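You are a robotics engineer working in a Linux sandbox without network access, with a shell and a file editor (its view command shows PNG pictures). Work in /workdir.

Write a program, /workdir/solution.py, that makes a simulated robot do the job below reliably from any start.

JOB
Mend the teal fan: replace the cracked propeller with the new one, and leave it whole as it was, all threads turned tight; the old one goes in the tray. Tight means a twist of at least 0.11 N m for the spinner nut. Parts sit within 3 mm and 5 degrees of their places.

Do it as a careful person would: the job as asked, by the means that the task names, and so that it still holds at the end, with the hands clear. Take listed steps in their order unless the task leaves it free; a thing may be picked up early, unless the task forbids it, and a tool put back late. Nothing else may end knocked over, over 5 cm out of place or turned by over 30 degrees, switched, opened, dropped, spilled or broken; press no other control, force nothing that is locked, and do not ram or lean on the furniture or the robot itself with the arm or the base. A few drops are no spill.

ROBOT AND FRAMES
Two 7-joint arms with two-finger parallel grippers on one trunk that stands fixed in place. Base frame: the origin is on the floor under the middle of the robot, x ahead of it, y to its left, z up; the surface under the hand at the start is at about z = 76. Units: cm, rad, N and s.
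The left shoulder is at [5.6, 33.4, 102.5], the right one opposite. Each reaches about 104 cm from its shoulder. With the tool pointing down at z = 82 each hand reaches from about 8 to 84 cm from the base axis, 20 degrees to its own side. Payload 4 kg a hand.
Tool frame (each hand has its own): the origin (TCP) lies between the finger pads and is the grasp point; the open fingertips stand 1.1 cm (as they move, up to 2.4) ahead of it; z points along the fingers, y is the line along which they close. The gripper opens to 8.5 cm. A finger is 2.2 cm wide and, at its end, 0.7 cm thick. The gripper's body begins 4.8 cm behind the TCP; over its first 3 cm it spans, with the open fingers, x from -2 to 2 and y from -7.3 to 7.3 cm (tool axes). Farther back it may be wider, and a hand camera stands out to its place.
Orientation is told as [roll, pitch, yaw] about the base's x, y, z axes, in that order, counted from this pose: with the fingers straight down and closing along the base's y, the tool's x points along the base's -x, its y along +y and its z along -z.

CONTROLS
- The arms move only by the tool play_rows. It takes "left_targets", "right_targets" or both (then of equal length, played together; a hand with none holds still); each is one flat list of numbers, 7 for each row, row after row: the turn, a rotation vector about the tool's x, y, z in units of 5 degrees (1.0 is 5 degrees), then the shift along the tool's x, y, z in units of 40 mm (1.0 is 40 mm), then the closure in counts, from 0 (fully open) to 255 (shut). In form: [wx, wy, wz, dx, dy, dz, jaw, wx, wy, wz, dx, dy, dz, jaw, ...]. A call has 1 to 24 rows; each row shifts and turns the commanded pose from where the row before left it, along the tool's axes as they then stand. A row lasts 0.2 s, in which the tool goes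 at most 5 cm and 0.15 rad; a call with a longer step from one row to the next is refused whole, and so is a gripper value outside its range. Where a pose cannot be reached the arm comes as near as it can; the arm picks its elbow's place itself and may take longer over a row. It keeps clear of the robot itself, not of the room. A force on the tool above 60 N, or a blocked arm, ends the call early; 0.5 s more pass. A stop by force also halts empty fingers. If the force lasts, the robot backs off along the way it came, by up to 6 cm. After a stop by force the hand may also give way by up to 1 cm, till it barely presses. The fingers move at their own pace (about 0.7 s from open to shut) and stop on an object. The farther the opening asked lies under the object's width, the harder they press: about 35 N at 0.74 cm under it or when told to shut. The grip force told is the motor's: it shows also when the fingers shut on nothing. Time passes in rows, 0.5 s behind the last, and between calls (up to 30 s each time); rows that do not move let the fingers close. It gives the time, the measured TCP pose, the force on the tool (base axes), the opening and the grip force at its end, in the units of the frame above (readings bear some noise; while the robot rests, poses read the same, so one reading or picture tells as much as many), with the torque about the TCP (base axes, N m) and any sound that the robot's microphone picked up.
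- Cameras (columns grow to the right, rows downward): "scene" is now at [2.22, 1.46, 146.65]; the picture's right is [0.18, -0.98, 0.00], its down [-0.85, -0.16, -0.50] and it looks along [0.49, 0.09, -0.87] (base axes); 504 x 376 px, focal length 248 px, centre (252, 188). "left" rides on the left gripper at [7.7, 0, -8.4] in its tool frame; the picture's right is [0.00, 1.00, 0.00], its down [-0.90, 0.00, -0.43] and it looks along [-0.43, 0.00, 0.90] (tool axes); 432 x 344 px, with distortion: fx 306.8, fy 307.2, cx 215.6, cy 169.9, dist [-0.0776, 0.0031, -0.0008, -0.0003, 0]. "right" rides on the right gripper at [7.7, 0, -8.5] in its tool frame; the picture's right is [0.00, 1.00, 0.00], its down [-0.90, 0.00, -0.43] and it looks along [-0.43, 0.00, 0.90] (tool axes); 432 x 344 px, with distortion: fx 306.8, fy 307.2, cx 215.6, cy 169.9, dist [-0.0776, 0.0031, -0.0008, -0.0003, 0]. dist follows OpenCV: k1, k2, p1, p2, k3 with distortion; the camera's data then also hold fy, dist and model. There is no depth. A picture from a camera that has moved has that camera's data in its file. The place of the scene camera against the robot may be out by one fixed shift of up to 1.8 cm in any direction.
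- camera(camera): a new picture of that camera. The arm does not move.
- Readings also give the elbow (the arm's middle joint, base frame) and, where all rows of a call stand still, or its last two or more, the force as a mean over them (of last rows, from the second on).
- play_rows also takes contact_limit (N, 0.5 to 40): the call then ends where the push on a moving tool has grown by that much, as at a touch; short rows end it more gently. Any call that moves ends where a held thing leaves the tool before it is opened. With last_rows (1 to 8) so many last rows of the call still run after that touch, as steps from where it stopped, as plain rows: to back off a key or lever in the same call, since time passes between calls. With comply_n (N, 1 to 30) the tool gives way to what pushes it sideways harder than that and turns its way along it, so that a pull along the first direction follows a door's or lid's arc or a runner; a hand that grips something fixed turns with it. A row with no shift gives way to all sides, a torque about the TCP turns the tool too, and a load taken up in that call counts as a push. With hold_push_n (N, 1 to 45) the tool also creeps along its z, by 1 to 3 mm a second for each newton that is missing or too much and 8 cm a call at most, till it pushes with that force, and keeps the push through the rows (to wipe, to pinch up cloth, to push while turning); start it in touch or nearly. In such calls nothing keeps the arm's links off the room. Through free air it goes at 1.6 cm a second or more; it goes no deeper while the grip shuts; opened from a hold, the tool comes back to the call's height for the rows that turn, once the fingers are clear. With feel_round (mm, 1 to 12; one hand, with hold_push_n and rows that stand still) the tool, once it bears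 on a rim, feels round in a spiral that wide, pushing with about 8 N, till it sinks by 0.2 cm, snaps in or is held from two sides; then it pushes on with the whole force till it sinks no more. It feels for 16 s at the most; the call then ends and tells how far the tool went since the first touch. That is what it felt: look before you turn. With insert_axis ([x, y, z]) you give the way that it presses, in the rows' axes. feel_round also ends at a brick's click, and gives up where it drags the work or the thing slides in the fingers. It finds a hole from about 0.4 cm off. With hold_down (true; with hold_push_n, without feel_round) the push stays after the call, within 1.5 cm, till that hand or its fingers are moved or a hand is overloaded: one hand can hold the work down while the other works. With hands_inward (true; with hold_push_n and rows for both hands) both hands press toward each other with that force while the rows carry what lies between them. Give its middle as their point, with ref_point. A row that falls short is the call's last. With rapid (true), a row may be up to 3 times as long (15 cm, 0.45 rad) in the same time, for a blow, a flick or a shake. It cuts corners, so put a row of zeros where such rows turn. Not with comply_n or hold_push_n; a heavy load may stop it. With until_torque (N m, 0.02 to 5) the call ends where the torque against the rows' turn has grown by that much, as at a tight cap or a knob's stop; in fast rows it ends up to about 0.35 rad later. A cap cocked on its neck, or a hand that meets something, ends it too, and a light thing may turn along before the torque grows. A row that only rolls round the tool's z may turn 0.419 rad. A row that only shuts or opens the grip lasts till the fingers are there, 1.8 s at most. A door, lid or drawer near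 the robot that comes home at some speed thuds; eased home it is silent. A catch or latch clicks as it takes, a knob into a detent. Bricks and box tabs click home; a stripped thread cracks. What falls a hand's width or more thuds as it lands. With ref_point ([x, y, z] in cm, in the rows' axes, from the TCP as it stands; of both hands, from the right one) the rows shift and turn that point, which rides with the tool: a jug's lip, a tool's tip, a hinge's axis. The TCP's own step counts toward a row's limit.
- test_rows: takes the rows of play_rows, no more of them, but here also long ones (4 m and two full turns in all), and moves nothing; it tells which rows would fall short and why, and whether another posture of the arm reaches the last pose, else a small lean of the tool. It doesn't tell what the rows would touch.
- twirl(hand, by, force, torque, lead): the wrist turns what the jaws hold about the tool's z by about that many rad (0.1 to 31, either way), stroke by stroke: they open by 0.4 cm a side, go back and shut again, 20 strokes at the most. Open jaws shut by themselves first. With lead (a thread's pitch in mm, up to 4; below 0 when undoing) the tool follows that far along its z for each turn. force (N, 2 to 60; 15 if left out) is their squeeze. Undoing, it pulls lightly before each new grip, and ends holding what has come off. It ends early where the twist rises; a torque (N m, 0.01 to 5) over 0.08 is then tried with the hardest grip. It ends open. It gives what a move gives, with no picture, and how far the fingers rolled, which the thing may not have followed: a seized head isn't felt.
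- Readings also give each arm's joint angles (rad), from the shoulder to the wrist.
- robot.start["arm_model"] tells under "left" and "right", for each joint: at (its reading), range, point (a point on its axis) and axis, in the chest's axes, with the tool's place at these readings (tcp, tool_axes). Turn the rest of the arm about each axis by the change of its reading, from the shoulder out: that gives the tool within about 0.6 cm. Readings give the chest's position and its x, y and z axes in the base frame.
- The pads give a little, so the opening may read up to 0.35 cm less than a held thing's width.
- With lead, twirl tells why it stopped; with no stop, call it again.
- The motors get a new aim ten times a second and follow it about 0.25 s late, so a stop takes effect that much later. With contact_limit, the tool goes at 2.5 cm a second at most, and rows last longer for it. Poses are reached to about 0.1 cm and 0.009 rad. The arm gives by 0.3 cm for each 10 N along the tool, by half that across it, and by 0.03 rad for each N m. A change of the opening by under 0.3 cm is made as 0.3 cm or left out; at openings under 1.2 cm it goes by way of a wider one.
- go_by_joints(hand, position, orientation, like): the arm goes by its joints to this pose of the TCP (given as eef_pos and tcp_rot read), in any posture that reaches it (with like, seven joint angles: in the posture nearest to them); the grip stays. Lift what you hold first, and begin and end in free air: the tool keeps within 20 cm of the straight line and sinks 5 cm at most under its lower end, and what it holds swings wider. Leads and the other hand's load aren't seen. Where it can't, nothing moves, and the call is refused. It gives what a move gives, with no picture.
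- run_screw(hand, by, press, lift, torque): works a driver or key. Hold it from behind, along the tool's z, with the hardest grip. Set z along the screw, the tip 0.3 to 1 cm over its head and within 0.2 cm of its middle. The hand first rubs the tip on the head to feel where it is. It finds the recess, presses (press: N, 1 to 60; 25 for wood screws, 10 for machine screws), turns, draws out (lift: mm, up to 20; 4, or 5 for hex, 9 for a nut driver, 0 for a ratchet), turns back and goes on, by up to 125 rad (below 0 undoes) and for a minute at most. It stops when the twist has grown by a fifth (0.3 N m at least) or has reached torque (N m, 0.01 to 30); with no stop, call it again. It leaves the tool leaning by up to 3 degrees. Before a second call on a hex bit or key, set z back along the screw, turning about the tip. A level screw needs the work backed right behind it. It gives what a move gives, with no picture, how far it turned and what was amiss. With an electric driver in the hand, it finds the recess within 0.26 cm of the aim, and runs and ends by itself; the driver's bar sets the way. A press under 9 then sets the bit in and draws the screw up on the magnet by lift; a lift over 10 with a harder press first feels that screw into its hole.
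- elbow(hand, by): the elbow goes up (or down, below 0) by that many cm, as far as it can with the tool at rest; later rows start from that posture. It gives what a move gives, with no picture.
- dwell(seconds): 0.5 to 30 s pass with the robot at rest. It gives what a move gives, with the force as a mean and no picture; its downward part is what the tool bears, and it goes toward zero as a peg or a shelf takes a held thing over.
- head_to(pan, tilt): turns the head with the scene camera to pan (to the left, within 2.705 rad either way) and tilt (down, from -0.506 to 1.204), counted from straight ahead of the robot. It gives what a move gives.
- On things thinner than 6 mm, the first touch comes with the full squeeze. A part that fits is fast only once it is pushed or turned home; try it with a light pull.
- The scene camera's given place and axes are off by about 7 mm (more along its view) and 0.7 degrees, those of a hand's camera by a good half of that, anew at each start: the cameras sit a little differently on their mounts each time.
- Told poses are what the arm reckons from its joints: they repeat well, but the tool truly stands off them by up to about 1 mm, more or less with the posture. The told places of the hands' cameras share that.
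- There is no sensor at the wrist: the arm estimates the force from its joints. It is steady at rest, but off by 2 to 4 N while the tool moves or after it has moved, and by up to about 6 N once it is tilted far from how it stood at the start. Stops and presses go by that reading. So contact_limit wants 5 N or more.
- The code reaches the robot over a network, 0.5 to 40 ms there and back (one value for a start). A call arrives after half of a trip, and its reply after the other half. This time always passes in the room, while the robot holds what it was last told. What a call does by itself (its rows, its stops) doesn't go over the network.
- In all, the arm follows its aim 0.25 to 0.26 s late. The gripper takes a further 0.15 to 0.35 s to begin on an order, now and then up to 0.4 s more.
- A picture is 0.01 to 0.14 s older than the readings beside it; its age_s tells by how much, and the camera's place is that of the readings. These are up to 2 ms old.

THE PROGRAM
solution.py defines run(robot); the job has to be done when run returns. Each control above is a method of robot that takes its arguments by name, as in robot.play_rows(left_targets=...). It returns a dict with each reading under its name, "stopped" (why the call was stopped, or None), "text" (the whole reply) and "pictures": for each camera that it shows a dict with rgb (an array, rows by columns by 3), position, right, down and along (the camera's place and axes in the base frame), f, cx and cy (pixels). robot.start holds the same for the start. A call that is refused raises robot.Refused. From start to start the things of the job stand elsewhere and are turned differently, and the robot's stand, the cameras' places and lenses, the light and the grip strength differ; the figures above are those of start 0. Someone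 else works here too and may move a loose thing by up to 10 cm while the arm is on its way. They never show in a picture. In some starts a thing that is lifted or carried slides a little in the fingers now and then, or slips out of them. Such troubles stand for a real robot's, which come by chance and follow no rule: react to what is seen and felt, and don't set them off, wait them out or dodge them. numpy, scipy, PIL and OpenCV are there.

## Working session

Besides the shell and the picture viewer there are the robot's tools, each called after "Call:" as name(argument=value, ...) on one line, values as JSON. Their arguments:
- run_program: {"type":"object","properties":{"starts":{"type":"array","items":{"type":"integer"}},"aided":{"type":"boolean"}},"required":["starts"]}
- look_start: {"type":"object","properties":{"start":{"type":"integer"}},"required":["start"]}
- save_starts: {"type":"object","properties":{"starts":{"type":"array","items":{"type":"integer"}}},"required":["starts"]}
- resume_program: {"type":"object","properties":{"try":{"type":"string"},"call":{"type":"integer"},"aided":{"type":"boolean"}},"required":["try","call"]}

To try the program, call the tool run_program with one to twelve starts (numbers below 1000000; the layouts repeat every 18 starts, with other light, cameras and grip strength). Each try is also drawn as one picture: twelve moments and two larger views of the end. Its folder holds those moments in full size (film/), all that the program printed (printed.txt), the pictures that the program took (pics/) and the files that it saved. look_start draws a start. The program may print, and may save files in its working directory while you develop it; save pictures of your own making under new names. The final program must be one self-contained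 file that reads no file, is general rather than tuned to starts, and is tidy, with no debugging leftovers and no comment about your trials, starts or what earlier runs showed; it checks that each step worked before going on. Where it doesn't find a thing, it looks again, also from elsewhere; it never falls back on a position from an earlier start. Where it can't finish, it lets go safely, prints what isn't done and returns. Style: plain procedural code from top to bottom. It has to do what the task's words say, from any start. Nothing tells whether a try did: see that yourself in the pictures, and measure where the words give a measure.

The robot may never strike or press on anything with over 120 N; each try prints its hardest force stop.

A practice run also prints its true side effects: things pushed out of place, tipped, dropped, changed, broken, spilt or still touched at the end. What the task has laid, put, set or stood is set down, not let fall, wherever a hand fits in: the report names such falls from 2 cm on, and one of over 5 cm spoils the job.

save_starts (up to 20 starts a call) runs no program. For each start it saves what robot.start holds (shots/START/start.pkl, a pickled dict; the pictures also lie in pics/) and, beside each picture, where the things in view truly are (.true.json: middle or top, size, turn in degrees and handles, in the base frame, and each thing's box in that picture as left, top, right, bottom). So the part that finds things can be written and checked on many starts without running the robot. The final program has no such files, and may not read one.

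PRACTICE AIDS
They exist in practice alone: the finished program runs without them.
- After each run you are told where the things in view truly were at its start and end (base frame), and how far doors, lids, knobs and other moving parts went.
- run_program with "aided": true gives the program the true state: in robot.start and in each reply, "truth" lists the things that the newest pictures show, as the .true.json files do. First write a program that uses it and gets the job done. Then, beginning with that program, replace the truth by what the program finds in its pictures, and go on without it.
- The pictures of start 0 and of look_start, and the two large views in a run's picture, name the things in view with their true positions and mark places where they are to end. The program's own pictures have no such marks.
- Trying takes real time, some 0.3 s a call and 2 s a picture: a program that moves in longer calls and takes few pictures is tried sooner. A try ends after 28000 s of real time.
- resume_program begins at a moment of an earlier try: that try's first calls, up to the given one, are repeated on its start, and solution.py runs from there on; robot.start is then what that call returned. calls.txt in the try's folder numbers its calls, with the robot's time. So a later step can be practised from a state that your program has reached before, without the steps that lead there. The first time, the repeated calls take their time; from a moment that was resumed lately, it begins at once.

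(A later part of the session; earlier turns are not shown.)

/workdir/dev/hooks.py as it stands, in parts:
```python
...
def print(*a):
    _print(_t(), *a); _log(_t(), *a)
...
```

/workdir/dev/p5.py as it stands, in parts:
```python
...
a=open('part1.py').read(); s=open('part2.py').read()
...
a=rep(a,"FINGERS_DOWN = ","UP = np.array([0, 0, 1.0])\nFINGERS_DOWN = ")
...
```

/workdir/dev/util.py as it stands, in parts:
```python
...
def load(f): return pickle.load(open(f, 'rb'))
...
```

View /workdir/v/end.png

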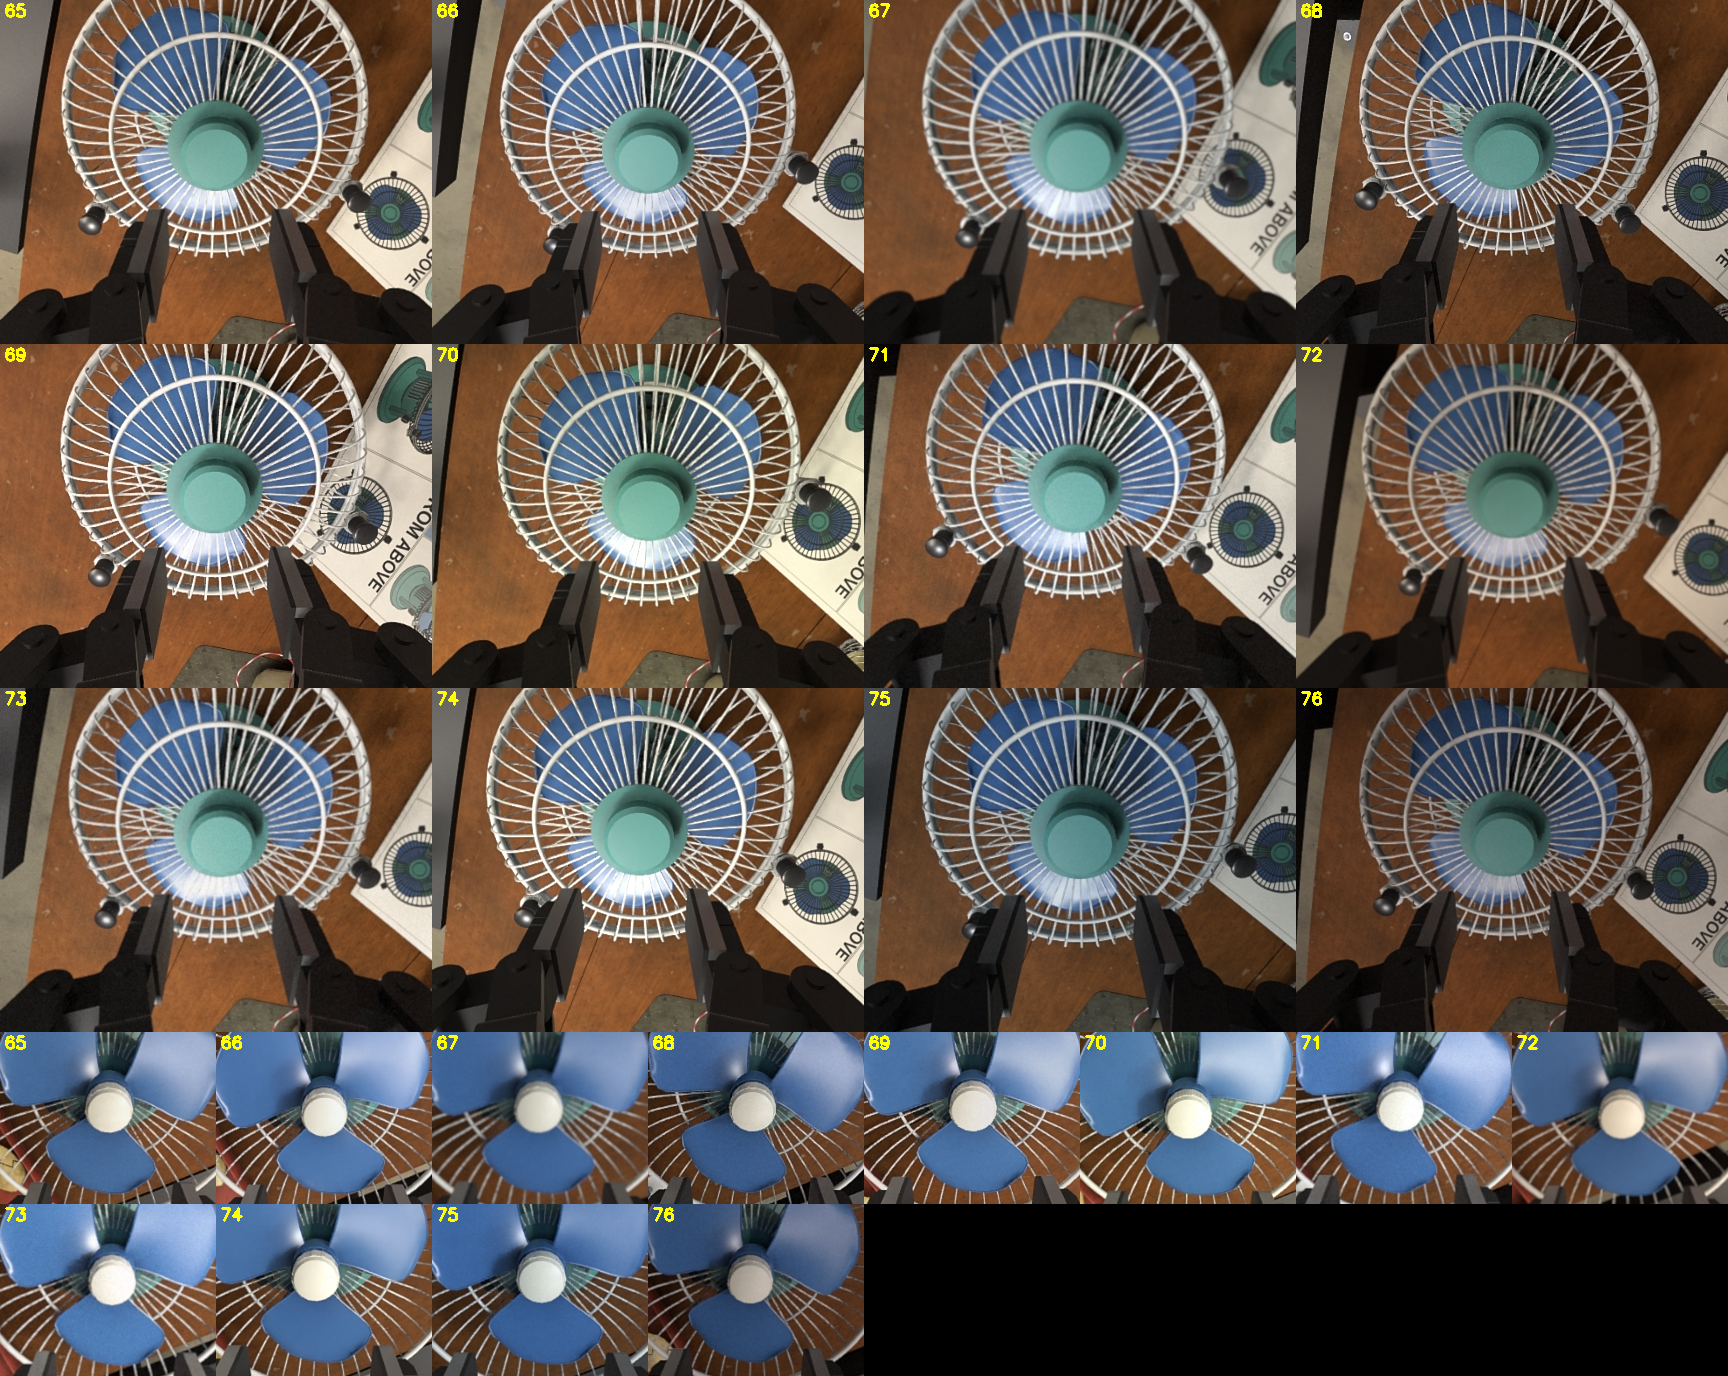

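```bash
cd /workdir; python3 - <<'EOF'
import glob,json,numpy as np
for s in (65,70,71):
    print(s)
    out=[]
    for f in sorted(glob.glob(f'runs/034_start{s}/pics/*_right.json')):
        j=json.load(open(f)); p=np.array(j['position']); a=np.array(j['along']); d=np.array(j['down'])
        z=0.9*a-0.43*d; x=-0.43*a-0.9*d
        t=p-7.7*x+8.5*z
        out.append(f"{f.split('/')[-1][:3]}({t[0]:.0f},{t[1]:.0f},{t[2]:.0f})")
    print(' '.join(out))
EOF
```

```text
65
000(39,-25,114) 039(38,-7,110) 041(38,-7,103) 044(38,-7,110) 046(38,-7,103) 049(38,-7,110) 051(40,-13,108) 055(42,-31,110) 059(42,-57,111) 063(38,-44,102) 065(37,-44,103) 068(37,-44,103) 071(37,-43,92) 078(51,-8,100) 083(51,-8,95) 087(51,-26,102) 094(51,-26,84) 100(31,-18,100) 104(31,-18,95) 108(35,-29,102) 115(36,-29,84) 122(32,4,100) 126(32,4,95) 130(49,-32,103) 137(49,-32,84) 143(38,-7,103) 147(38,-7,98) 155(35,-78,103) 162(36,-78,87) 169(38,-7,107) 172(38,-7,107) 176(38,-7,100) 200(43,-29,102) 206(43,-29,84) 244(38,-7,107) 247(38,-7,107) 253(37,-44,90) 257(37,-44,80) 259(38,-7,100) 266(38,-7,107) 270(38,-7,107) 272(38,-7,107) 275(38,-7,107) 279(43,-29,83) 283(43,-29,79) 285(38,-7,99) 304(38,-7,107) 307(38,-7,107) 309(38,-7,107) 312(38,-7,107) 319(36,-78,92) 323(36,-78,82) 329(38,-7,102) 335(38,-7,106) 338(38,-7,106) 340(38,-7,107) 343(38,-7,107) 348(51,-26,83) 352(51,-26,79) 354(51,-8,98) 364(38,-7,106) 367(38,-7,106) 371(36,-29,83) 374(36,-29,103) 377(33,-22,103) 379(33,-22,103) 396(50,-38,103) 398(50,-38,103) 401(50,-38,103) 403(50,-38,84) 405(50,-38,84) 410(38,-7,106) 413(38,-7,106) 418(50,-38,83) 422(50,-38,79) 424(31,-18,98) 434(38,-7,107) 437(38,-7,107) 441(50,-32,83) 445(49,-32,79) 447(32,4,98) 456(38,-7,106) 459(38,-7,106)
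70
000(38,-26,115) 039(42,-9,110) 041(42,-9,103) 044(42,-9,110) 046(42,-9,103) 049(42,-9,110) 051(44,-15,108) 055(42,-33,110) 059(42,-59,111) 063(37,-40,103) 065(34,-40,103) 068(34,-40,103) 071(34,-40,92) 077(54,-5,100) 081(54,-5,95) 085(53,-35,103) 092(53,-35,84) 098(39,-22,100) 103(39,-22,95) 106(49,-40,102) 113(49,-40,84) 120(33,-1,100) 125(33,-1,95) 128(53,-29,103) 135(53,-29,84) 141(42,-9,103) 145(42,-9,98) 153(35,-80,103) 160(35,-80,87) 167(42,-9,107) 170(42,-9,107) 174(42,-9,100) 198(47,-32,103) 204(47,-32,84) 242(42,-9,107) 245(42,-9,107) 251(34,-40,90) 255(34,-40,80) 257(42,-9,100) 263(42,-9,107) 267(42,-9,107) 269(42,-9,107) 272(42,-9,107) 276(47,-32,84) 280(47,-32,103) 282(48,-24,103) 284(48,-24,103) 301(48,-47,102) 304(48,-47,102) 306(48,-47,103) 308(48,-47,84) 310(48,-47,84) 315(42,-9,107) 318(42,-9,107) 323(48,-47,83) 328(48,-47,79) 330(42,-9,99) 349(42,-9,107) 352(42,-9,107) 354(42,-9,107) 357(42,-9,107) 363(35,-80,92) 368(35,-80,82) 374(42,-9,102) 380(42,-9,107) 383(42,-9,107) 385(42,-9,107) 388(42,-9,107) 392(53,-35,83) 397(53,-35,79) 400(54,-6,99) 411(42,-9,107) 414(42,-9,107) 418(49,-40,83) 422(49,-40,79) 424(39,-22,98) 434(42,-9,107) 437(42,-9,106) 441(53,-29,83) 445(53,-29,79) 447(32,-1,98) 456(42,-9,106) 459(42,-9,106)
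71
000(44,-12,109) 039(46,1,110) 042(46,0,103) 044(46,0,110) 047(46,0,103) 049(46,0,110) 052(48,-6,108) 056(42,-23,111) 060(42,-49,111) 064(45,-33,103) 066(45,-33,103) 069(45,-33,103) 072(45,-33,92) 078(59,-2,100) 083(59,-2,95) 087(58,-19,102) 094(58,-19,84) 100(38,-9,100) 104(38,-9,95) 108(58,-25,102) 115(58,-25,84) 121(42,13,100) 125(42,13,95) 129(53,-21,102) 136(52,-21,84) 142(46,1,103) 146(46,1,98) 154(39,-81,103) 161(39,-81,87) 168(46,1,107) 171(46,1,107) 175(46,1,100) 199(36,-19,103) 205(36,-19,84) 241(46,1,107) 244(46,1,107) 249(45,-33,90) 253(45,-33,80) 255(46,1,100) 261(46,1,107) 264(46,1,107) 266(46,1,107) 270(46,1,107) 274(36,-19,84) 277(36,-19,103) 279(45,-19,103) 281(44,-19,103) 298(42,-45,103) 300(42,-45,103) 302(42,-45,103) 304(42,-45,84) 307(42,-45,84) 312(46,1,107) 315(46,1,107) 320(42,-45,84) 324(42,-45,79) 328(46,1,99) 349(46,1,106) 352(46,1,106) 354(46,1,106) 357(46,1,107) 363(38,-81,92) 367(38,-81,82) 374(46,1,102) 380(46,1,107) 383(46,1,107) 385(46,1,107) 388(46,1,106) 392(58,-19,83) 396(58,-19,79) 398(59,-2,98) 408(46,1,107) 411(46,1,107) 415(58,-25,83) 419(58,-25,79) 421(38,-9,98) 430(46,1,107) 433(46,1,107) 438(53,-21,83) 442(53,-21,79) 444(42,13,98) 453(46,1,107) 456(46,1,107)
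```

```bash
cd /workdir; python3 - <<'EOF'
import cv2,numpy as np
rows=[]
for s,ns in ((65,(115,371,374,405)),(70,(204,276,280,310)),(71,(205,274,277,307))):
    r=[]
    for n in ns:
        im=cv2.imread(f'runs/034_start{s}/pics/{n:03d}_right.png'); cv2.putText(im,f'{s} {n}',(4,16),0,.55,(0,255,255),2); r.append(cv2.resize(im,None,fx=.8,fy=.8,interpolation=cv2.INTER_AREA))
    rows.append(np.hstack(r))
cv2.imwrite('v/a.png',np.vstack(rows))
EOF
```

```text
(no output)
```

View /workdir/v/a.png

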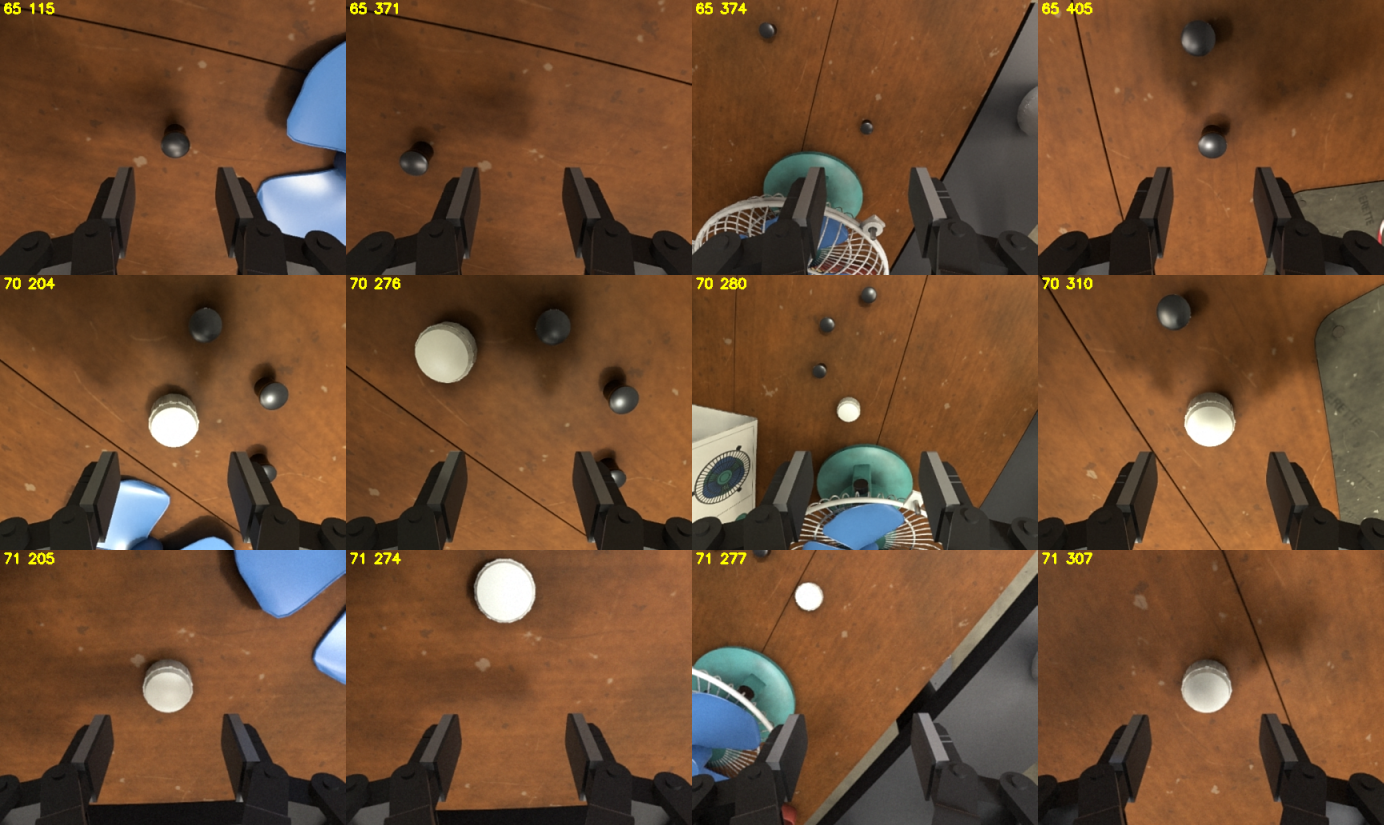

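Call:
run_program(starts=[77,78,79,80,81,82,83,84,85,86,87,88], aided=false)

```text
start 77: the program ran to its end; ended at 1235 s after 388 calls; force stops 0; side effects: none; picture: runs/035_start77/film.png
truly, at the start (base frame, cm): teal fan middle [47.7, -7.7, 84.8], turned -74.0 degrees; new propeller middle [47.5, -39.1, 77.5], turned 40.0 degrees; wire dome middle [47.8, -7.7, 94.5], turned -74.0 degrees; spinner nut middle [46.8, -8.0, 93.4], turned -74.0 degrees; push-on clip middle [59.1, -4.5, 93.3], turned -74.0 degrees; push-on clip middle [37.7, 0.9, 93.3], turned -74.0 degrees; push-on clip middle [43.7, -20.3, 93.3], turned -74.0 degrees; cracked propeller middle [47.1, -8.9, 90.7], turned -74.0 degrees; tray top [41.1, 22.2, 76.4], turned -91.0 degrees; tray middle [41.1, 22.2, 77.7], turned -91.0 degrees; test block lid middle [62.2, 30.0, 79.0], turned to -0.0 degrees (shut 0.0, open 100.0); quick-connect test block middle [63.0, 30.0, 78.1], turned -90.0 degrees
truly, at the end (base frame, cm): teal fan middle [47.7, -7.8, 84.8], turned -75.0 degrees; new propeller middle [47.5, -7.3, 90.7], turned 44.0 degrees; wire dome middle [47.7, -7.7, 94.5], turned -75.0 degrees; push-on clip middle [59.0, -4.6, 93.3], turned -75.0 degrees; push-on clip middle [37.7, 0.9, 93.3], turned -75.0 degrees; push-on clip middle [43.6, -20.3, 93.3], turned -74.0 degrees; cracked propeller middle [41.6, 21.2, 77.9], turned -74.0 degrees; tray top [41.1, 22.2, 76.4], turned -91.0 degrees; new white capacitor middle [58.1, 53.7, 76.9], turned -70.0 degrees; test block lid middle [62.2, 30.0, 79.0], turned to -0.0 degrees (shut 0.0, open 100.0); tray middle [41.1, 22.2, 77.7], turned -91.0 degrees; quick-connect test block middle [63.0, 30.0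, 78.1], turned -90.0 degrees; new black capacitor middle [65.3, 56.9, 76.9], turned -20.0 degrees
truly, parts that move: test block lid turns from 0 (shut) to 100 (open) degrees: -0 at the start, -0 to -0 on the way, -0 at the end; fan head turns from 0 (shut) to 35 (open) degrees: 0.1 at the start, 0.1 to 0.1 on the way, 0.1 at the end; fan rotor turns from 0 (shut) to 360 (open) degrees: -0 at the start, -0 to -0 on the way, -0 at the end; lower loop-side guard clip turns from 0 (shut) to 80 (open) degrees: 80 at the start, 80 to 80 on the way, 80 at the end
Setback: the fingers didn't close on the new propeller
The fan is mended.

start 78: the program ran to its end; ended at 1230 s after 384 calls; force stops 0; side effects: none; picture: runs/035_start78/film.png
truly, at the start (base frame, cm): teal fan middle [37.1, -16.5, 84.8], turned -83.0 degrees; new propeller middle [40.0, -47.3, 77.5], turned 139.0 degrees; wire dome middle [37.1, -16.5, 94.5], turned -83.0 degrees; spinner nut middle [36.2, -16.6, 93.4], turned -83.0 degrees; push-on clip middle [48.8, -15.1, 93.3], turned -83.0 degrees; push-on clip middle [28.6, -6.5, 93.3], turned -83.0 degrees; push-on clip middle [31.2, -28.3, 93.3], turned -83.0 degrees; cracked propeller middle [36.3, -17.6, 90.7], turned -83.0 degrees; tray top [32.3, 11.0, 76.4], turned -84.0 degrees; red motor lead middle [70.5, -54.7, 83.2]; test block lid middle [52.2, 20.0, 79.0], turned to -0.0 degrees (shut 0.0, open 100.0); tray middle [32.3, 11.0, 77.7], turned -84.0 degrees
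truly, at the end (base frame, cm): teal fan middle [37.1, -16.6, 84.8], turned -83.0 degrees; new propeller middle [35.3, -16.3, 90.7], turned 155.0 degrees; wire dome middle [37.2, -16.6, 94.5], turned -83.0 degrees; push-on clip middle [28.6, -6.5, 93.3], turned -84.0 degrees; push-on clip middle [31.2, -28.4, 93.3], turned -83.0 degrees; cracked propeller middle [32.4, 10.0, 77.9], turned -84.0 degrees; tray top [32.3, 11.0, 76.4], turned -84.0 degrees; new white capacitor middle [48.1, 43.7, 76.9], turned -70.0 degrees; new black capacitor middle [55.3, 46.9, 76.9], turned -20.0 degrees; capacitor meter middle [58.0, 55.0, 78.3], turned -90.0 degrees; red motor lead middle [70.5, -54.7, 83.2]; insulating tape middle [47.0, 65.0, 76.9], turned -90.0 degrees; test block lid middle [52.2, 20.0, 79.0], turned to -0.0 degrees (shut 0.0, open 100.0); fan head middle [76.9, -55.4, 86.1], turned to 0.1 degrees (shut 0.0, open 35.0); taped splice middle [66.4, -65.7, 76.5], turned -90.0 degrees; quick-connect test block middle [53.0, 20.0, 78.1], turned -90.0 degrees
truly, parts that move: test block lid turns from 0 (shut) to 100 (open) degrees: -0 at the start, -0 to -0 on the way, -0 at the end; fan head turns from 0 (shut) to 35 (open) degrees: 0.1 at the start, 0.1 to 0.1 on the way, 0.1 at the end; fan rotor turns from 0 (shut) to 360 (open) degrees: -0 at the start, -0 to -0 on the way, -0 at the end
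The fan is mended.

start 79: the program ran to its end; ended at 1263 s after 399 calls; force stops 0; side effects: none; picture: runs/035_start79/film.png
truly, at the start (base frame, cm): teal fan middle [34.6, -21.4, 84.8], turned -96.0 degrees; new propeller middle [40.6, -51.3, 77.5], turned 1.0 degrees; wire dome middle [34.6, -21.4, 94.5], turned -96.0 degrees; push-on clip middle [46.3, -22.6, 93.3], turned -96.0 degrees; push-on clip middle [28.4, -9.7, 93.3], turned -96.0 degrees; push-on clip middle [26.2, -31.6, 93.3], turned -96.0 degrees; cracked propeller middle [33.5, -22.3, 90.7], turned -96.0 degrees; tray top [32.5, 9.3, 76.4], turned -90.0 degrees; teal fan leaflet middle [71.3, -8.5, 89.3], turned -92.0 degrees; tray middle [32.5, 9.3, 77.7], turned -90.0 degrees; test block lid middle [52.2, 20.0, 79.0], turned to -0.0 degrees (shut 0.0, open 100.0)
truly, at the end (base frame, cm): teal fan middle [34.6, -21.4, 84.8], turned -95.0 degrees; new propeller middle [34.6, -20.9, 90.7], turned 25.0 degrees; wire dome middle [34.6, -21.5, 94.5], turned -95.0 degrees; push-on clip middle [46.3, -22.5, 93.3], turned -95.0 degrees; push-on clip middle [28.4, -9.8, 93.3], turned -96.0 degrees; push-on clip middle [26.3, -31.7, 93.3], turned -95.0 degrees; cracked propeller middle [32.4, 8.4, 77.9], turned -96.0 degrees; tray top [32.5, 9.3, 76.4], turned -90.0 degrees; new white capacitor middle [48.1, 43.7, 76.9], turned -70.0 degrees; new black capacitor middle [55.3, 46.9, 76.9], turned -20.0 degrees; capacitor meter middle [58.0, 55.0, 78.3], turned -90.0 degrees; red motor lead middle [70.5, -54.7, 83.2]; insulating tape middle [47.0, 65.0, 76.9], turned -90.0 degrees; taped splice middle [66.4, -65.7, 76.5], turned -90.0 degrees; test block lid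 middle [52.2, 20.0, 79.0], turned to -0.0 degrees (shut 0.0, open 100.0); fan head middle [77.0, -55.4, 86.1], turned to 0.1 degrees (shut 0.0, open 35.0)
truly, parts that move: test block lid turns from 0 (shut) to 100 (open) degrees: -0 at the start, -0 to -0 on the way, -0 at the end; fan head turns from 0 (shut) to 35 (open) degrees: 0.1 at the start, 0.1 to 0.1 on the way, 0.1 at the end; fan rotor turns from 0 (shut) to 360 (open) degrees: -0 at the start, -0 to -0 on the way, -0 at the end
Setback: the spinner nut isn't where it was
The fan is mended.

start 80: the program ran to its end; ended at 1183 s after 377 calls; force stops 0; side effects: none; picture: runs/035_start80/film.png
truly, at the start (base frame, cm): teal fan middle [40.6, -0.6, 84.8], turned -98.0 degrees; new propeller middle [40.5, -31.7, 77.5], turned -122.0 degrees; wire dome middle [40.6, -0.6, 94.5], turned -98.0 degrees; push-on clip middle [52.3, -2.2, 93.3], turned -98.0 degrees; push-on clip middle [34.8, 11.2, 93.3], turned -98.0 degrees; push-on clip middle [31.9, -10.6, 93.3], turned -98.0 degrees; cracked propeller middle [39.6, -1.5, 90.7], turned -98.0 degrees; tray top [37.0, 31.5, 76.4], turned -84.0 degrees
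truly, at the end (base frame, cm): teal fan middle [40.6, -0.8, 84.8], turned -98.0 degrees; new propeller middle [39.5, -1.6, 90.7], turned -98.0 degrees; wire dome middle [40.6, -0.8, 94.5], turned -98.0 degrees; push-on clip middle [52.2, -2.4, 93.3], turned -98.0 degrees; push-on clip middle [34.9, 11.1, 93.3], turned -99.0 degrees; push-on clip middle [31.8, -10.6, 93.3], turned -97.0 degrees; cracked propeller middle [36.8, 30.3, 77.9], turned -99.0 degrees; tray top [37.0, 31.5, 76.4], turned -84.0 degrees; test block lid middle [57.2, 40.0, 79.0], turned to -0.0 degrees (shut 0.0, open 100.0); quick-connect test block middle [58.0, 40.0, 78.1], turned -90.0 degrees; tray middle [37.0, 31.5, 77.7], turned -84.0 degrees; new white capacitor middle [53.1, 63.7, 76.9], turned -70.0 degrees; red motor lead middle [75.5, -34.7, 83.2]; new black capacitor middle [60.3, 66.9, 76.9], turned -20.0 degrees; taped splice middle [71.4, -45.7, 76.5], turned -90.0 degrees
truly, parts that move: fan head turns from 0 (shut) to 35 (open) degrees: 0.1 at the start, 0.1 to 0.1 on the way, 0.1 at the end; test block lid turns from 0 (shut) to 100 (open) degrees: -0 at the start, -0 to -0 on the way, -0 at the end; fan rotor turns from 0 (shut) to 360 (open) degrees: -0 at the start, -0 to -0 on the way, -0 at the end
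The fan is mended.

start 81: the program ran to its end; ended at 1259 s after 393 calls; force stops 0; side effects: none; picture: runs/035_start81/film.png
truly, at the start (base frame, cm): teal fan middle [47.7, -13.6, 84.8], turned -74.0 degrees; new propeller middle [46.6, -42.8, 77.5], turned -177.0 degrees; wire dome middle [47.7, -13.6, 94.5], turned -74.0 degrees; spinner nut middle [46.8, -13.8, 93.4], turned -74.0 degrees; push-on clip middle [59.0, -10.4, 93.3], turned -74.0 degrees; push-on clip middle [37.7, -5.0, 93.3], turned -74.0 degrees; push-on clip middle [43.7, -26.2, 93.3], turned -74.0 degrees; cracked propeller middle [47.1, -14.8, 90.7], turned -74.0 degrees; tray top [42.1, 17.1, 76.4], turned -93.0 degrees; tray middle [42.1, 17.1, 77.7], turned -93.0 degrees; test block lid middle [62.2, 25.0, 79.0], turned to -0.0 degrees (shut 0.0, open 100.0); teal fan leaflet middle [81.0, 1.2, 89.3], turned -90.0 degrees; quick-connect test block middle [63.0, 25.0, 78.1], turned -90.0 degrees
truly, at the end (base frame, cm): teal fan middle [47.7, -13.6, 84.8], turned -74.0 degrees; new propeller middle [45.9, -13.6, 90.7], turned 164.0 degrees; wire dome middle [47.8, -13.6, 94.5], turned -74.0 degrees; push-on clip middle [37.7, -5.0, 93.3], turned -74.0 degrees; push-on clip middle [43.8, -26.2, 93.3], turned -74.0 degrees; cracked propeller middle [42.6, 16.0, 77.9], turned -74.0 degrees; tray top [42.1, 17.1, 76.4], turned -93.0 degrees; new white capacitor middle [58.1, 48.7, 76.9], turned -70.0 degrees; new black capacitor middle [65.3, 51.9, 76.9], turned -20.0 degrees; test block lid middle [62.2, 25.0, 79.0], turned to -0.0 degrees (shut 0.0, open 100.0); capacitor meter middle [68.0, 60.0, 78.3], turned -90.0 degrees; quick-connect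 test block middle [63.0, 25.0, 78.1], turned -90.0 degrees; insulating tape middle [57.0, 70.0, 76.9], turned -90.0 degrees; tray middle [42.1, 17.1, 77.7], turned -93.0 degrees
truly, parts that move: test block lid turns from 0 (shut) to 100 (open) degrees: -0 at the start, -0 to -0 on the way, -0 at the end; fan head turns from 0 (shut) to 35 (open) degrees: 0.1 at the start, 0.1 to 0.1 on the way, 0.1 at the end; fan rotor turns from 0 (shut) to 360 (open) degrees: -0 at the start, -0 to -0 on the way, -0 at the end
Setback: the far clip has slid in the fingers
The fan is mended.

start 82: the program ran to its end; ended at 1175 s after 369 calls; force stops 0; side effects: none; picture: runs/035_start82/film.png
truly, at the start (base frame, cm): teal fan middle [35.8, -13.1, 84.8], turned -111.0 degrees; new propeller middle [39.7, -49.9, 77.5], turned 28.0 degrees; wire dome middle [35.8, -13.2, 94.5], turned -111.0 degrees; push-on clip middle [46.8, -17.3, 93.3], turned -111.0 degrees; push-on clip middle [32.9, -0.3, 93.3], turned -111.0 degrees; push-on clip middle [25.1, -20.8, 93.3], turned -111.0 degrees; cracked propeller middle [34.6, -13.7, 90.7], turned -111.0 degrees; tray top [32.8, 17.8, 76.4], turned -93.0 degrees; teal fan leaflet middle [72.0, -1.2, 89.3], turned -90.0 degrees; test block lid middle [52.2, 25.0, 79.0], turned to -0.0 degrees (shut 0.0, open 100.0)
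truly, at the end (base frame, cm): teal fan middle [35.7, -13.2, 84.8], turned -111.0 degrees; new propeller middle [35.8, -12.7, 90.7], turned 10.0 degrees; wire dome middle [35.8, -13.3, 94.5], turned -111.0 degrees; push-on clip middle [33.0, -0.3, 93.3], turned -111.0 degrees; push-on clip middle [25.0, -20.8, 93.3], turned -111.0 degrees; cracked propeller middle [32.3, 16.7, 77.9], turned -111.0 degrees; tray top [32.8, 17.8, 76.4], turned -93.0 degrees; new white capacitor middle [48.1, 48.7, 76.9], turned -70.0 degrees; new black capacitor middle [55.3, 51.9, 76.9], turned -20.0 degrees; test block lid middle [52.2, 25.0, 79.0], turned to -0.0 degrees (shut 0.0, open 100.0); red motor lead middle [70.5, -49.7, 83.2]; capacitor meter middle [58.0, 60.0, 78.3], turned -90.0 degrees; quick-connect test block middle [53.0, 25.0, 78.1], turned -90.0 degrees; fan head middle [76.9, -50.4, 86.1], turned to 0.1 degrees (shut 0.0, open 35.0); taped splice middle [66.4, -60.7, 76.5], turned -90.0 degrees; insulating tape middle [47.0, 70.0, 76.9], turned -90.0 degrees
truly, parts that move: test block lid turns from 0 (shut) to 100 (open) degrees: -0 at the start, -0 to -0 on the way, -0 at the end; fan head turns from 0 (shut) to 35 (open) degrees: 0.1 at the start, 0.1 to 0.1 on the way, 0.1 at the end; fan rotor turns from 0 (shut) to 360 (open) degrees: -0 at the start, -0 to -0 on the way, -0 at the end
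The fan is mended.

start 83: the program ran to its end; ended at 2161 s after 830 calls; force stops 0; side effects: none; picture: runs/035_start83/film.png
truly, at the start (base frame, cm): teal fan middle [39.1, -7.2, 84.8], turned -93.0 degrees; new propeller middle [37.7, -43.1, 77.5], turned 40.0 degrees; wire dome middle [39.1, -7.2, 94.5], turned -93.0 degrees; spinner nut middle [38.2, -7.1, 93.4], turned -93.0 degrees; push-on clip middle [50.9, -7.8, 93.3], turned -93.0 degrees; push-on clip middle [32.4, 4.2, 93.3], turned -93.0 degrees; push-on clip middle [31.3, -17.8, 93.3], turned -93.0 degrees; cracked propeller middle [38.1, -8.1, 90.7], turned -93.0 degrees; tray top [32.4, 19.5, 76.4], turned -92.0 degrees; tray middle [32.4, 19.5, 77.7], turned -92.0 degrees; test block lid middle [52.2, 30.0, 79.0], turned to -0.0 degrees (shut 0.0, open 100.0); teal fan leaflet middle [71.8, 0.2, 89.3], turned -90.0 degrees; quick-connect test block middle [53.0, 30.0, 78.1], turned -90.0 degrees
truly, at the end (base frame, cm): teal fan middle [39.1, -7.2, 84.8], turned -93.0 degrees; new propeller middle [39.0, -6.7, 90.7], turned 29.0 degrees; wire dome middle [39.1, -7.2, 94.5], turned -93.0 degrees; push-on clip middle [50.8, -7.8, 93.3], turned -83.0 degrees; push-on clip middle [38.4, -10.7, 96.4], turned 174.0 degrees; push-on clip middle [31.3, -17.9, 93.3], turned -42.0 degrees; cracked propeller middle [32.4, 18.4, 77.9], turned -88.0 degrees; tray top [32.4, 19.5, 76.4], turned -92.0 degrees; new white capacitor middle [48.1, 53.7, 76.9], turned -70.0 degrees; test block lid middle [52.2, 30.0, 79.0], turned to -0.0 degrees (shut 0.0, open 100.0); new black capacitor middle [55.3, 56.9, 76.9], turned -20.0 degrees; quick-connect test block middle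 [53.0, 30.0, 78.1], turned -90.0 degrees; red motor lead middle [70.5, -44.7, 83.2]; capacitor meter middle [58.0, 65.0, 78.3], turned -90.0 degrees; fan head middle [77.0, -45.4, 86.1], turned to 0.1 degrees (shut 0.0, open 35.0); taped splice middle [66.4, -55.7, 76.5], turned -90.0 degrees
truly, parts that move: test block lid turns from 0 (shut) to 100 (open) degrees: -0 at the start, -0 to -0 on the way, -0 at the end; fan head turns from 0 (shut) to 35 (open) degrees: 0.1 at the start, 0.1 to 0.1 on the way, 0.1 at the end; fan rotor turns from 0 (shut) to 360 (open) degrees: -0 at the start, -0 to -0 on the way, -0 at the end; fan tilt joint turns from 0 (shut) to 25 (open) degrees: -0 at the start, -0 to -0 on the way, -0 at the end
Setback: the cracked propeller has slipped out of the fingers
Setback: the right clip doesn't click home
Setback: the left clip has slipped out of the fingers
Setback: the left clip isn't to be found
Setback: the left clip isn't to be found
Setback: the left clip isn't to be found
Setback: the left clip isn't to be found
Not done: click on the left clip

start 84: the program ran to its end; ended at 1199 s after 367 calls; force stops 0; side effects: none; picture: runs/035_start84/film.png
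truly, at the start (base frame, cm): teal fan middle [43.4, -18.4, 84.8], turned -80.0 degrees; new propeller middle [45.5, -48.7, 77.5], turned 44.0 degrees; wire dome middle [43.4, -18.4, 94.5], turned -80.0 degrees; push-on clip middle [55.0, -16.3, 93.3], turned -80.0 degrees; push-on clip middle [34.3, -8.9, 93.3], turned -80.0 degrees; push-on clip middle [38.2, -30.5, 93.3], turned -80.0 degrees; cracked propeller middle [42.7, -19.5, 90.7], turned -80.0 degrees; tray top [37.4, 9.8, 76.4], turned -94.0 degrees; tray middle [37.4, 9.8, 77.7], turned -94.0 degrees; test block lid middle [57.2, 20.0, 79.0], turned to -0.0 degrees (shut 0.0, open 100.0); quick-connect test block middle [58.0, 20.0, 78.1], turned -90.0 degrees; teal fan leaflet middle [76.9, -5.6, 89.3], turned -90.0 degrees
truly, at the end (base frame, cm): teal fan middle [43.4, -18.4, 84.8], turned -79.0 degrees; new propeller middle [43.3, -18.0, 90.7], turned 38.0 degrees; wire dome middle [43.5, -18.3, 94.5], turned -79.0 degrees; push-on clip middle [55.0, -16.2, 93.3], turned -80.0 degrees; push-on clip middle [34.2, -8.9, 93.3], turned -80.0 degrees; push-on clip middle [38.3, -30.5, 93.3], turned -79.0 degrees; cracked propeller middle [37.5, 8.6, 77.9], turned -80.0 degrees; tray top [37.4, 9.8, 76.4], turned -94.0 degrees; new white capacitor middle [53.1, 43.7, 76.9], turned -70.0 degrees; new black capacitor middle [60.3, 46.9, 76.9], turned -20.0 degrees; capacitor meter middle [63.0, 55.0, 78.3], turned -90.0 degrees; insulating tape middle [52.0, 65.0, 76.9], turned -90.0 degrees; red motor lead middle [75.5, -54.7, 83.2]; test block lid middle [57.2, 20.0, 79.0], turned to -0.0 degrees (shut 0.0, open 100.0); quick-connect test block middle [58.0, 20.0, 78.1], turned -90.0 degrees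; taped splice middle [71.4, -65.7, 76.5], turned -90.0 degrees
truly, parts that move: test block lid turns from 0 (shut) to 100 (open) degrees: -0 at the start, -0 to -0 on the way, -0 at the end; fan head turns from 0 (shut) to 35 (open) degrees: 0.1 at the start, 0.1 to 0.1 on the way, 0.1 at the end; fan rotor turns from 0 (shut) to 360 (open) degrees: -0 at the start, -0 to -0 on the way, -0 at the end
The fan is mended.

start 85: the program ran to its end; ended at 1196 s after 370 calls; force stops 0; side effects: none; picture: runs/035_start85/film.png
truly, at the start (base frame, cm): teal fan middle [49.6, -10.9, 84.8], turned -86.0 degrees; new propeller middle [42.0, -40.5, 77.5], turned -49.0 degrees; wire dome middle [49.7, -10.9, 94.5], turned -86.0 degrees; spinner nut middle [48.7, -11.0, 93.4], turned -86.0 degrees; push-on clip middle [61.4, -10.2, 93.3], turned -86.0 degrees; push-on clip middle [41.7, -0.4, 93.3], turned -86.0 degrees; push-on clip middle [43.1, -22.4, 93.3], turned -86.0 degrees; cracked propeller middle [48.8, -12.0, 90.7], turned -86.0 degrees; tray top [37.3, 23.5, 76.4], turned -87.0 degrees; tray middle [37.3, 23.5, 77.7], turned -87.0 degrees
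truly, at the end (base frame, cm): teal fan middle [49.6, -11.0, 84.8], turned -86.0 degrees; new propeller middle [48.7, -12.0, 90.7], turned -87.0 degrees; wire dome middle [49.7, -11.0, 94.5], turned -87.0 degrees; push-on clip middle [61.4, -10.2, 93.3], turned -86.0 degrees; push-on clip middle [41.7, -0.4, 93.3], turned -87.0 degrees; push-on clip middle [43.0, -22.4, 93.3], turned -86.0 degrees; cracked propeller middle [37.3, 22.5, 77.9], turned -87.0 degrees; tray top [37.3, 23.5, 76.4], turned -87.0 degrees; new white capacitor middle [53.1, 53.7, 76.9], turned -70.0 degrees; test block lid middle [57.3, 30.0, 79.0], turned to -0.0 degrees (shut 0.0, open 100.0); new black capacitor middle [60.3, 56.9, 76.9], turned -20.0 degrees; quick-connect test block middle [58.0, 30.0, 78.1], turned -90.0 degrees; tray middle [37.3, 23.5, 77.7], turned -87.0 degrees; red motor lead middle [75.5, -44.7, 83.2]; capacitor meter middle [63.0, 65.0, 78.3], turned -90.0 degrees; taped splice middle [71.4, -55.7, 76.5], turned -90.0 degrees
truly, parts that move: test block lid turns from 0 (shut) to 100 (open) degrees: -0 at the start, -0 to -0 on the way, -0 at the end; fan head turns from 0 (shut) to 35 (open) degrees: 0.1 at the start, 0.1 to 0.1 on the way, 0.1 at the end; fan rotor turns from 0 (shut) to 360 (open) degrees: -0 at the start, -0 to -0 on the way, -0 at the end
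The fan is mended.

start 86: the program ran to its end; ended at 1357 s after 447 calls; force stops 0; side effects: none; picture: runs/035_start86/film.png
truly, at the start (base frame, cm): teal fan middle [43.6, -2.6, 84.8], turned -105.0 degrees; new propeller middle [37.3, -32.1, 77.5], turned -112.0 degrees; wire dome middle [43.6, -2.6, 94.5], turned -105.0 degrees; spinner nut middle [42.7, -2.4, 93.4], turned -105.0 degrees; push-on clip middle [55.0, -5.7, 93.3], turned -105.0 degrees; push-on clip middle [39.4, 9.9, 93.3], turned -105.0 degrees; push-on clip middle [33.7, -11.4, 93.3], turned -105.0 degrees; cracked propeller middle [42.5, -3.3, 90.7], turned -105.0 degrees; tray top [37.0, 28.6, 76.4], turned -94.0 degrees; tray middle [37.0, 28.6, 77.7], turned -94.0 degrees
truly, at the end (base frame, cm): teal fan middle [43.6, -2.8, 84.8], turned -104.0 degrees; new propeller middle [42.4, -3.5, 90.7], turned -103.0 degrees; wire dome middle [43.6, -2.8, 94.5], turned -104.0 degrees; push-on clip middle [55.0, -5.8, 93.3], turned -105.0 degrees; push-on clip middle [39.2, 9.6, 93.3], turned 167.0 degrees; push-on clip middle [33.8, -11.7, 93.3], turned -102.0 degrees; cracked propeller middle [36.7, 27.9, 77.9], turned -105.0 degrees; tray top [37.0, 28.6, 76.4], turned -94.0 degrees; test block lid middle [57.2, 35.0, 79.0], turned to -0.0 degrees (shut 0.0, open 100.0); new white capacitor middle [53.1, 58.7, 76.9], turned -70.0 degrees; quick-connect test block middle [58.0, 35.0, 78.1], turned -90.0 degrees; tray middle [37.0, 28.6, 77.7], turned -94.0 degrees; new black capacitor middle [60.3, 61.9, 76.9], turned -20.0 degrees; red motor lead middle [75.5, -39.7, 83.2]; taped splice middle [71.4, -50.7, 76.5], turned -90.0 degrees
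truly, parts that move: test block lid turns from 0 (shut) to 100 (open) degrees: -0 at the start, -0 to -0 on the way, -0 at the end; fan head turns from 0 (shut) to 35 (open) degrees: 0.1 at the start, 0.1 to 0.1 on the way, 0.1 at the end; fan rotor turns from 0 (shut) to 360 (open) degrees: -0 at the start, -0 to -0 on the way, -0 at the end; lower loop-side guard clip turns from 0 (shut) to 80 (open) degrees: 80 at the start, 80 to 80 on the way, 80 at the end
Setback: the left clip has slipped out of the fingers
The fan is mended.

start 87: the program ran to its end; ended at 1181 s after 374 calls; force stops 0; side effects: none; picture: runs/035_start87/film.png
truly, at the start (base frame, cm): teal fan middle [51.6, -3.6, 84.8], turned -88.0 degrees; new propeller middle [46.7, -33.1, 77.5], turned -136.0 degrees; wire dome middle [51.6, -3.6, 94.5], turned -88.0 degrees; spinner nut middle [50.6, -3.7, 93.4], turned -88.0 degrees; push-on clip middle [63.3, -3.2, 93.3], turned -88.0 degrees; push-on clip middle [43.9, 7.1, 93.3], turned -88.0 degrees; push-on clip middle [44.7, -14.9, 93.3], turned -88.0 degrees; cracked propeller middle [50.7, -4.6, 90.7], turned -88.0 degrees; tray top [36.9, 26.6, 76.4], turned -87.0 degrees; tray middle [36.9, 26.6, 77.7], turned -87.0 degrees; test block lid middle [57.3, 35.0, 79.0], turned to -0.0 degrees (shut 0.0, open 100.0); teal fan leaflet middle [76.0, 7.0, 89.3], turned -90.0 degrees; quick-connect test block middle [58.0, 35.0, 78.1], turned -90.0 degrees
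truly, at the end (base frame, cm): teal fan middle [51.5, -3.7, 84.8], turned -88.0 degrees; new propeller middle [50.6, -4.7, 90.7], turned -90.0 degrees; wire dome middle [51.6, -3.7, 94.5], turned -88.0 degrees; push-on clip middle [63.3, -3.4, 93.3], turned -89.0 degrees; push-on clip middle [44.0, 7.1, 93.3], turned -90.0 degrees; push-on clip middle [44.6, -14.9, 93.3], turned -88.0 degrees; cracked propeller middle [37.0, 25.6, 77.9], turned -88.0 degrees; tray top [36.9, 26.6, 76.4], turned -87.0 degrees; test block lid middle [57.3, 35.0, 79.0], turned to -0.0 degrees (shut 0.0, open 100.0); new white capacitor middle [53.1, 58.7, 76.9], turned -70.0 degrees; quick-connect test block middle [58.0, 35.0, 78.1], turned -90.0 degrees; tray middle [36.9, 26.6, 77.7], turned -87.0 degrees; new black capacitor middle [60.3, 61.9, 76.9], turned -20.0 degrees; red motor lead middle [75.5, -39.7, 83.2]; taped splice middle [71.4, -50.7, 76.5], turned -90.0 degrees
truly, parts that move: test block lid turns from 0 (shut) to 100 (open) degrees: -0 at the start, -0 to -0 on the way, -0 at the end; fan head turns from 0 (shut) to 35 (open) degrees: 0.1 at the start, 0.1 to 0.1 on the way, 0.1 at the end; fan rotor turns from 0 (shut) to 360 (open) degrees: -0 at the start, -0 to -0 on the way, -0 at the end
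The fan is mended.

start 88: the program ran to its end; ended at 1179 s after 371 calls; force stops 0; side effects: none; picture: runs/035_start88/film.png
truly, at the start (base frame, cm): teal fan middle [42.9, -8.9, 84.8], turned -72.0 degrees; new propeller middle [34.4, -40.6, 77.5], turned -57.0 degrees; wire dome middle [42.9, -8.9, 94.5], turned -72.0 degrees; spinner nut middle [42.0, -9.2, 93.4], turned -72.0 degrees; push-on clip middle [54.1, -5.3, 93.3], turned -72.0 degrees; push-on clip middle [32.6, -0.7, 93.3], turned -72.0 degrees; push-on clip middle [39.4, -21.6, 93.3], turned -72.0 degrees; cracked propeller middle [42.3, -10.1, 90.7], turned -72.0 degrees; tray top [32.8, 22.5, 76.4], turned -83.0 degrees; tray middle [32.8, 22.5, 77.7], turned -83.0 degrees
truly, at the end (base frame, cm): teal fan middle [42.9, -9.0, 84.8], turned -72.0 degrees; new propeller middle [42.3, -10.2, 90.7], turned -72.0 degrees; wire dome middle [43.0, -9.0, 94.5], turned -72.0 degrees; push-on clip middle [54.1, -5.3, 93.3], turned -72.0 degrees; push-on clip middle [32.5, -0.8, 93.3], turned -73.0 degrees; push-on clip middle [39.5, -21.7, 93.3], turned -71.0 degrees; cracked propeller middle [33.0, 21.7, 77.9], turned -72.0 degrees; tray top [32.8, 22.5, 76.4], turned -83.0 degrees; new white capacitor middle [48.1, 53.7, 76.9], turned -70.0 degrees; test block lid middle [52.3, 30.0, 79.0], turned to -0.0 degrees (shut 0.0, open 100.0); new black capacitor middle [55.3, 56.9, 76.9], turned -20.0 degrees; quick-connect test block middle [53.0, 30.0, 78.1], turned -90.0 degrees; red motor lead middle [70.5, -44.7, 83.2]; capacitor meter middle [58.0, 65.0, 78.3], turned -90.0 degrees; taped splice middle [66.4, -55.7, 76.5], turned -90.0 degrees; fan head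 middle [76.9, -45.4, 86.1], turned to 0.1 degrees (shut 0.0, open 35.0)
truly, parts that move: fan head turns from 0 (shut) to 35 (open) degrees: 0.1 at the start, 0.1 to 0.1 on the way, 0.1 at the end; test block lid turns from 0 (shut) to 100 (open) degrees: -0 at the start, -0 to -0 on the way, -0 at the end; meter test key slides from 0 (shut) to 2 (open) mm: -0 at the start, -0 to -0 on the way, -0 at the end; fan rotor turns from 0 (shut) to 360 (open) degrees: -0 at the start, -0 to -0 on the way, -0 at the end
The fan is mended.
```

```bash
cd /workdir; cat > dev/where.py <<'EOF'
import glob,json,sys,numpy as np
d=sys.argv[1]; lo,hi=int(sys.argv[2]),int(sys.argv[3]); out=[]
for f in sorted(glob.glob(f'runs/{d}/pics/*_right.json')):
    n=int(f.split('/')[-1].split('_')[0])
    if not lo<=n<=hi: continue
    j=json.load(open(f)); p=np.array(j['position']); a=np.array(j['along']); dn=np.array(j['down'])
    z=0.9*a-0.43*dn; x=-0.43*a-0.9*dn; t=p-7.7*x+8.5*z
    out.append(f"{n}({t[0]:.0f},{t[1]:.0f},{t[2]:.0f};{np.arctan2(-x[1],-x[0]):.1f})")
print(' '.join(out))
EOF
cat > dev/sheet.py <<'EOF'
import cv2,sys,numpy as np,glob
d=sys.argv[1]; k=float(sys.argv[2]); cols=int(sys.argv[3]); ims=[]
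for n in sys.argv[4:]:
    im=cv2.imread(glob.glob(f'runs/{d}/pics/{int(n):03d}_*.png')[0]); im=cv2.resize(im,(int(432*k),int(344*k)),interpolation=cv2.INTER_AREA if k<1 else cv2.INTER_CUBIC)
    cv2.putText(im,n,(4,16),0,.55,(0,255,255),2); ims.append(im)
while len(ims)%cols: ims.append(ims[0]*0)
cv2.imwrite('v/a.png',np.vstack([np.hstack(ims[i:i+cols]) for i in range(0,len(ims),cols)]))
EOF
python3 dev/where.py 035_start83 360 600; python3 dev/where.py 035_start77 225 290
```

```text
361(38,-7,106;2.7) 364(38,-7,106;-1.2) 366(38,-7,106;-1.2) 369(38,-7,106;2.7) 373(42,-30,83;3.1) 378(42,-30,79;3.1) 380(51,-8,98;3.1) 389(38,-7,106;2.7) 392(38,-7,106;-1.2) 396(35,-29,83;2.6) 400(35,-29,79;2.6) 402(31,-18,98;-2.2) 408(31,-18,97;-2.2) 413(31,-18,97;-2.1) 418(31,-18,97;-2.1) 423(31,-18,97;-2.1) 434(31,-18,100;-2.1) 444(38,-7,106;-1.2) 448(38,-7,106;2.7) 452(49,-34,83;-1.1) 456(49,-34,79;-1.1) 461(38,-8,110;2.4) 463(50,-9,106;2.2) 465(50,-9,106;-2.5) 468(33,-18,106;-0.8) 470(33,-17,106;0.8) 472(29,-22,106;-0.9) 474(29,-22,106;0.7) 478(28,-9,106;-0.6) 480(28,-9,106;1.0) 483(30,7,102;-1.0) 486(47,7,102;-2.1) 489(21,-7,102;-0.0) 491(20,-1,102;-0.3) 494(35,19,102;-1.4) 497(38,-6,110;-1.6) 500(38,-11,106;1.5) 502(38,-11,106;3.1) 504(49,-6,106;2.4) 506(49,-7,106;-2.3) 509(26,3,106;-1.5) 511(26,3,106;0.1) 515(26,-17,106;-0.7) 517(26,-17,106;0.9) 520(55,-7,102;3.1) 523(30,-22,102;2.2) 526(29,-10,102;-0.6) 528(29,-10,102;1.0) 531(47,0,102;3.0) 533(47,-0,102;-1.7) 536(47,-22,102;2.1) 538(50,-21,102;2.3) 543(20,19,102;-1.0) 548(35,-41,102;1.5) 551(55,-53,102;1.1) 553(55,-54,102;2.7) 555(57,-45,102;1.2) 557(56,-45,102;2.8) 559(50,-41,102;1.9) 561(56,-50,102;1.2) 563(56,-50,102;2.8) 567(38,-8,110;2.4) 570(33,-17,106;-0.8) 572(33,-17,106;0.8) 576(50,-9,106;2.2) 578(50,-9,106;-2.5) 581(29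,-22,106;-0.9) 583(29,-22,106;0.7) 586(38,-11,106;1.5) 588(38,-11,106;3.1) 591(30,7,102;-1.0) 594(47,7,102;-2.1) 597(21,-7,102;0.0) 599(20,-1,102;-0.3)
239(47,-8,107;-1.2) 243(47,-8,107;2.7) 247(47,-40,90;-2.4) 255(47,-40,103;1.6) 257(41,-37,103;0.8) 260(41,-37,103;2.4) 262(41,-37,92;-2.4) 266(47,-8,107;2.7) 269(47,-8,107;-1.2) 273(41,-37,90;-2.4) 278(41,-37,80;-2.4) 280(47,-8,100;-2.3) 286(47,-8,106;-1.2) 289(47,-8,107;2.7)
```

```bash
cd /workdir; python3 dev/sheet.py 035_start83 1 4 461 497 500 502 400 402 408 423 434 444 448 456
```

```text
(no output)
```

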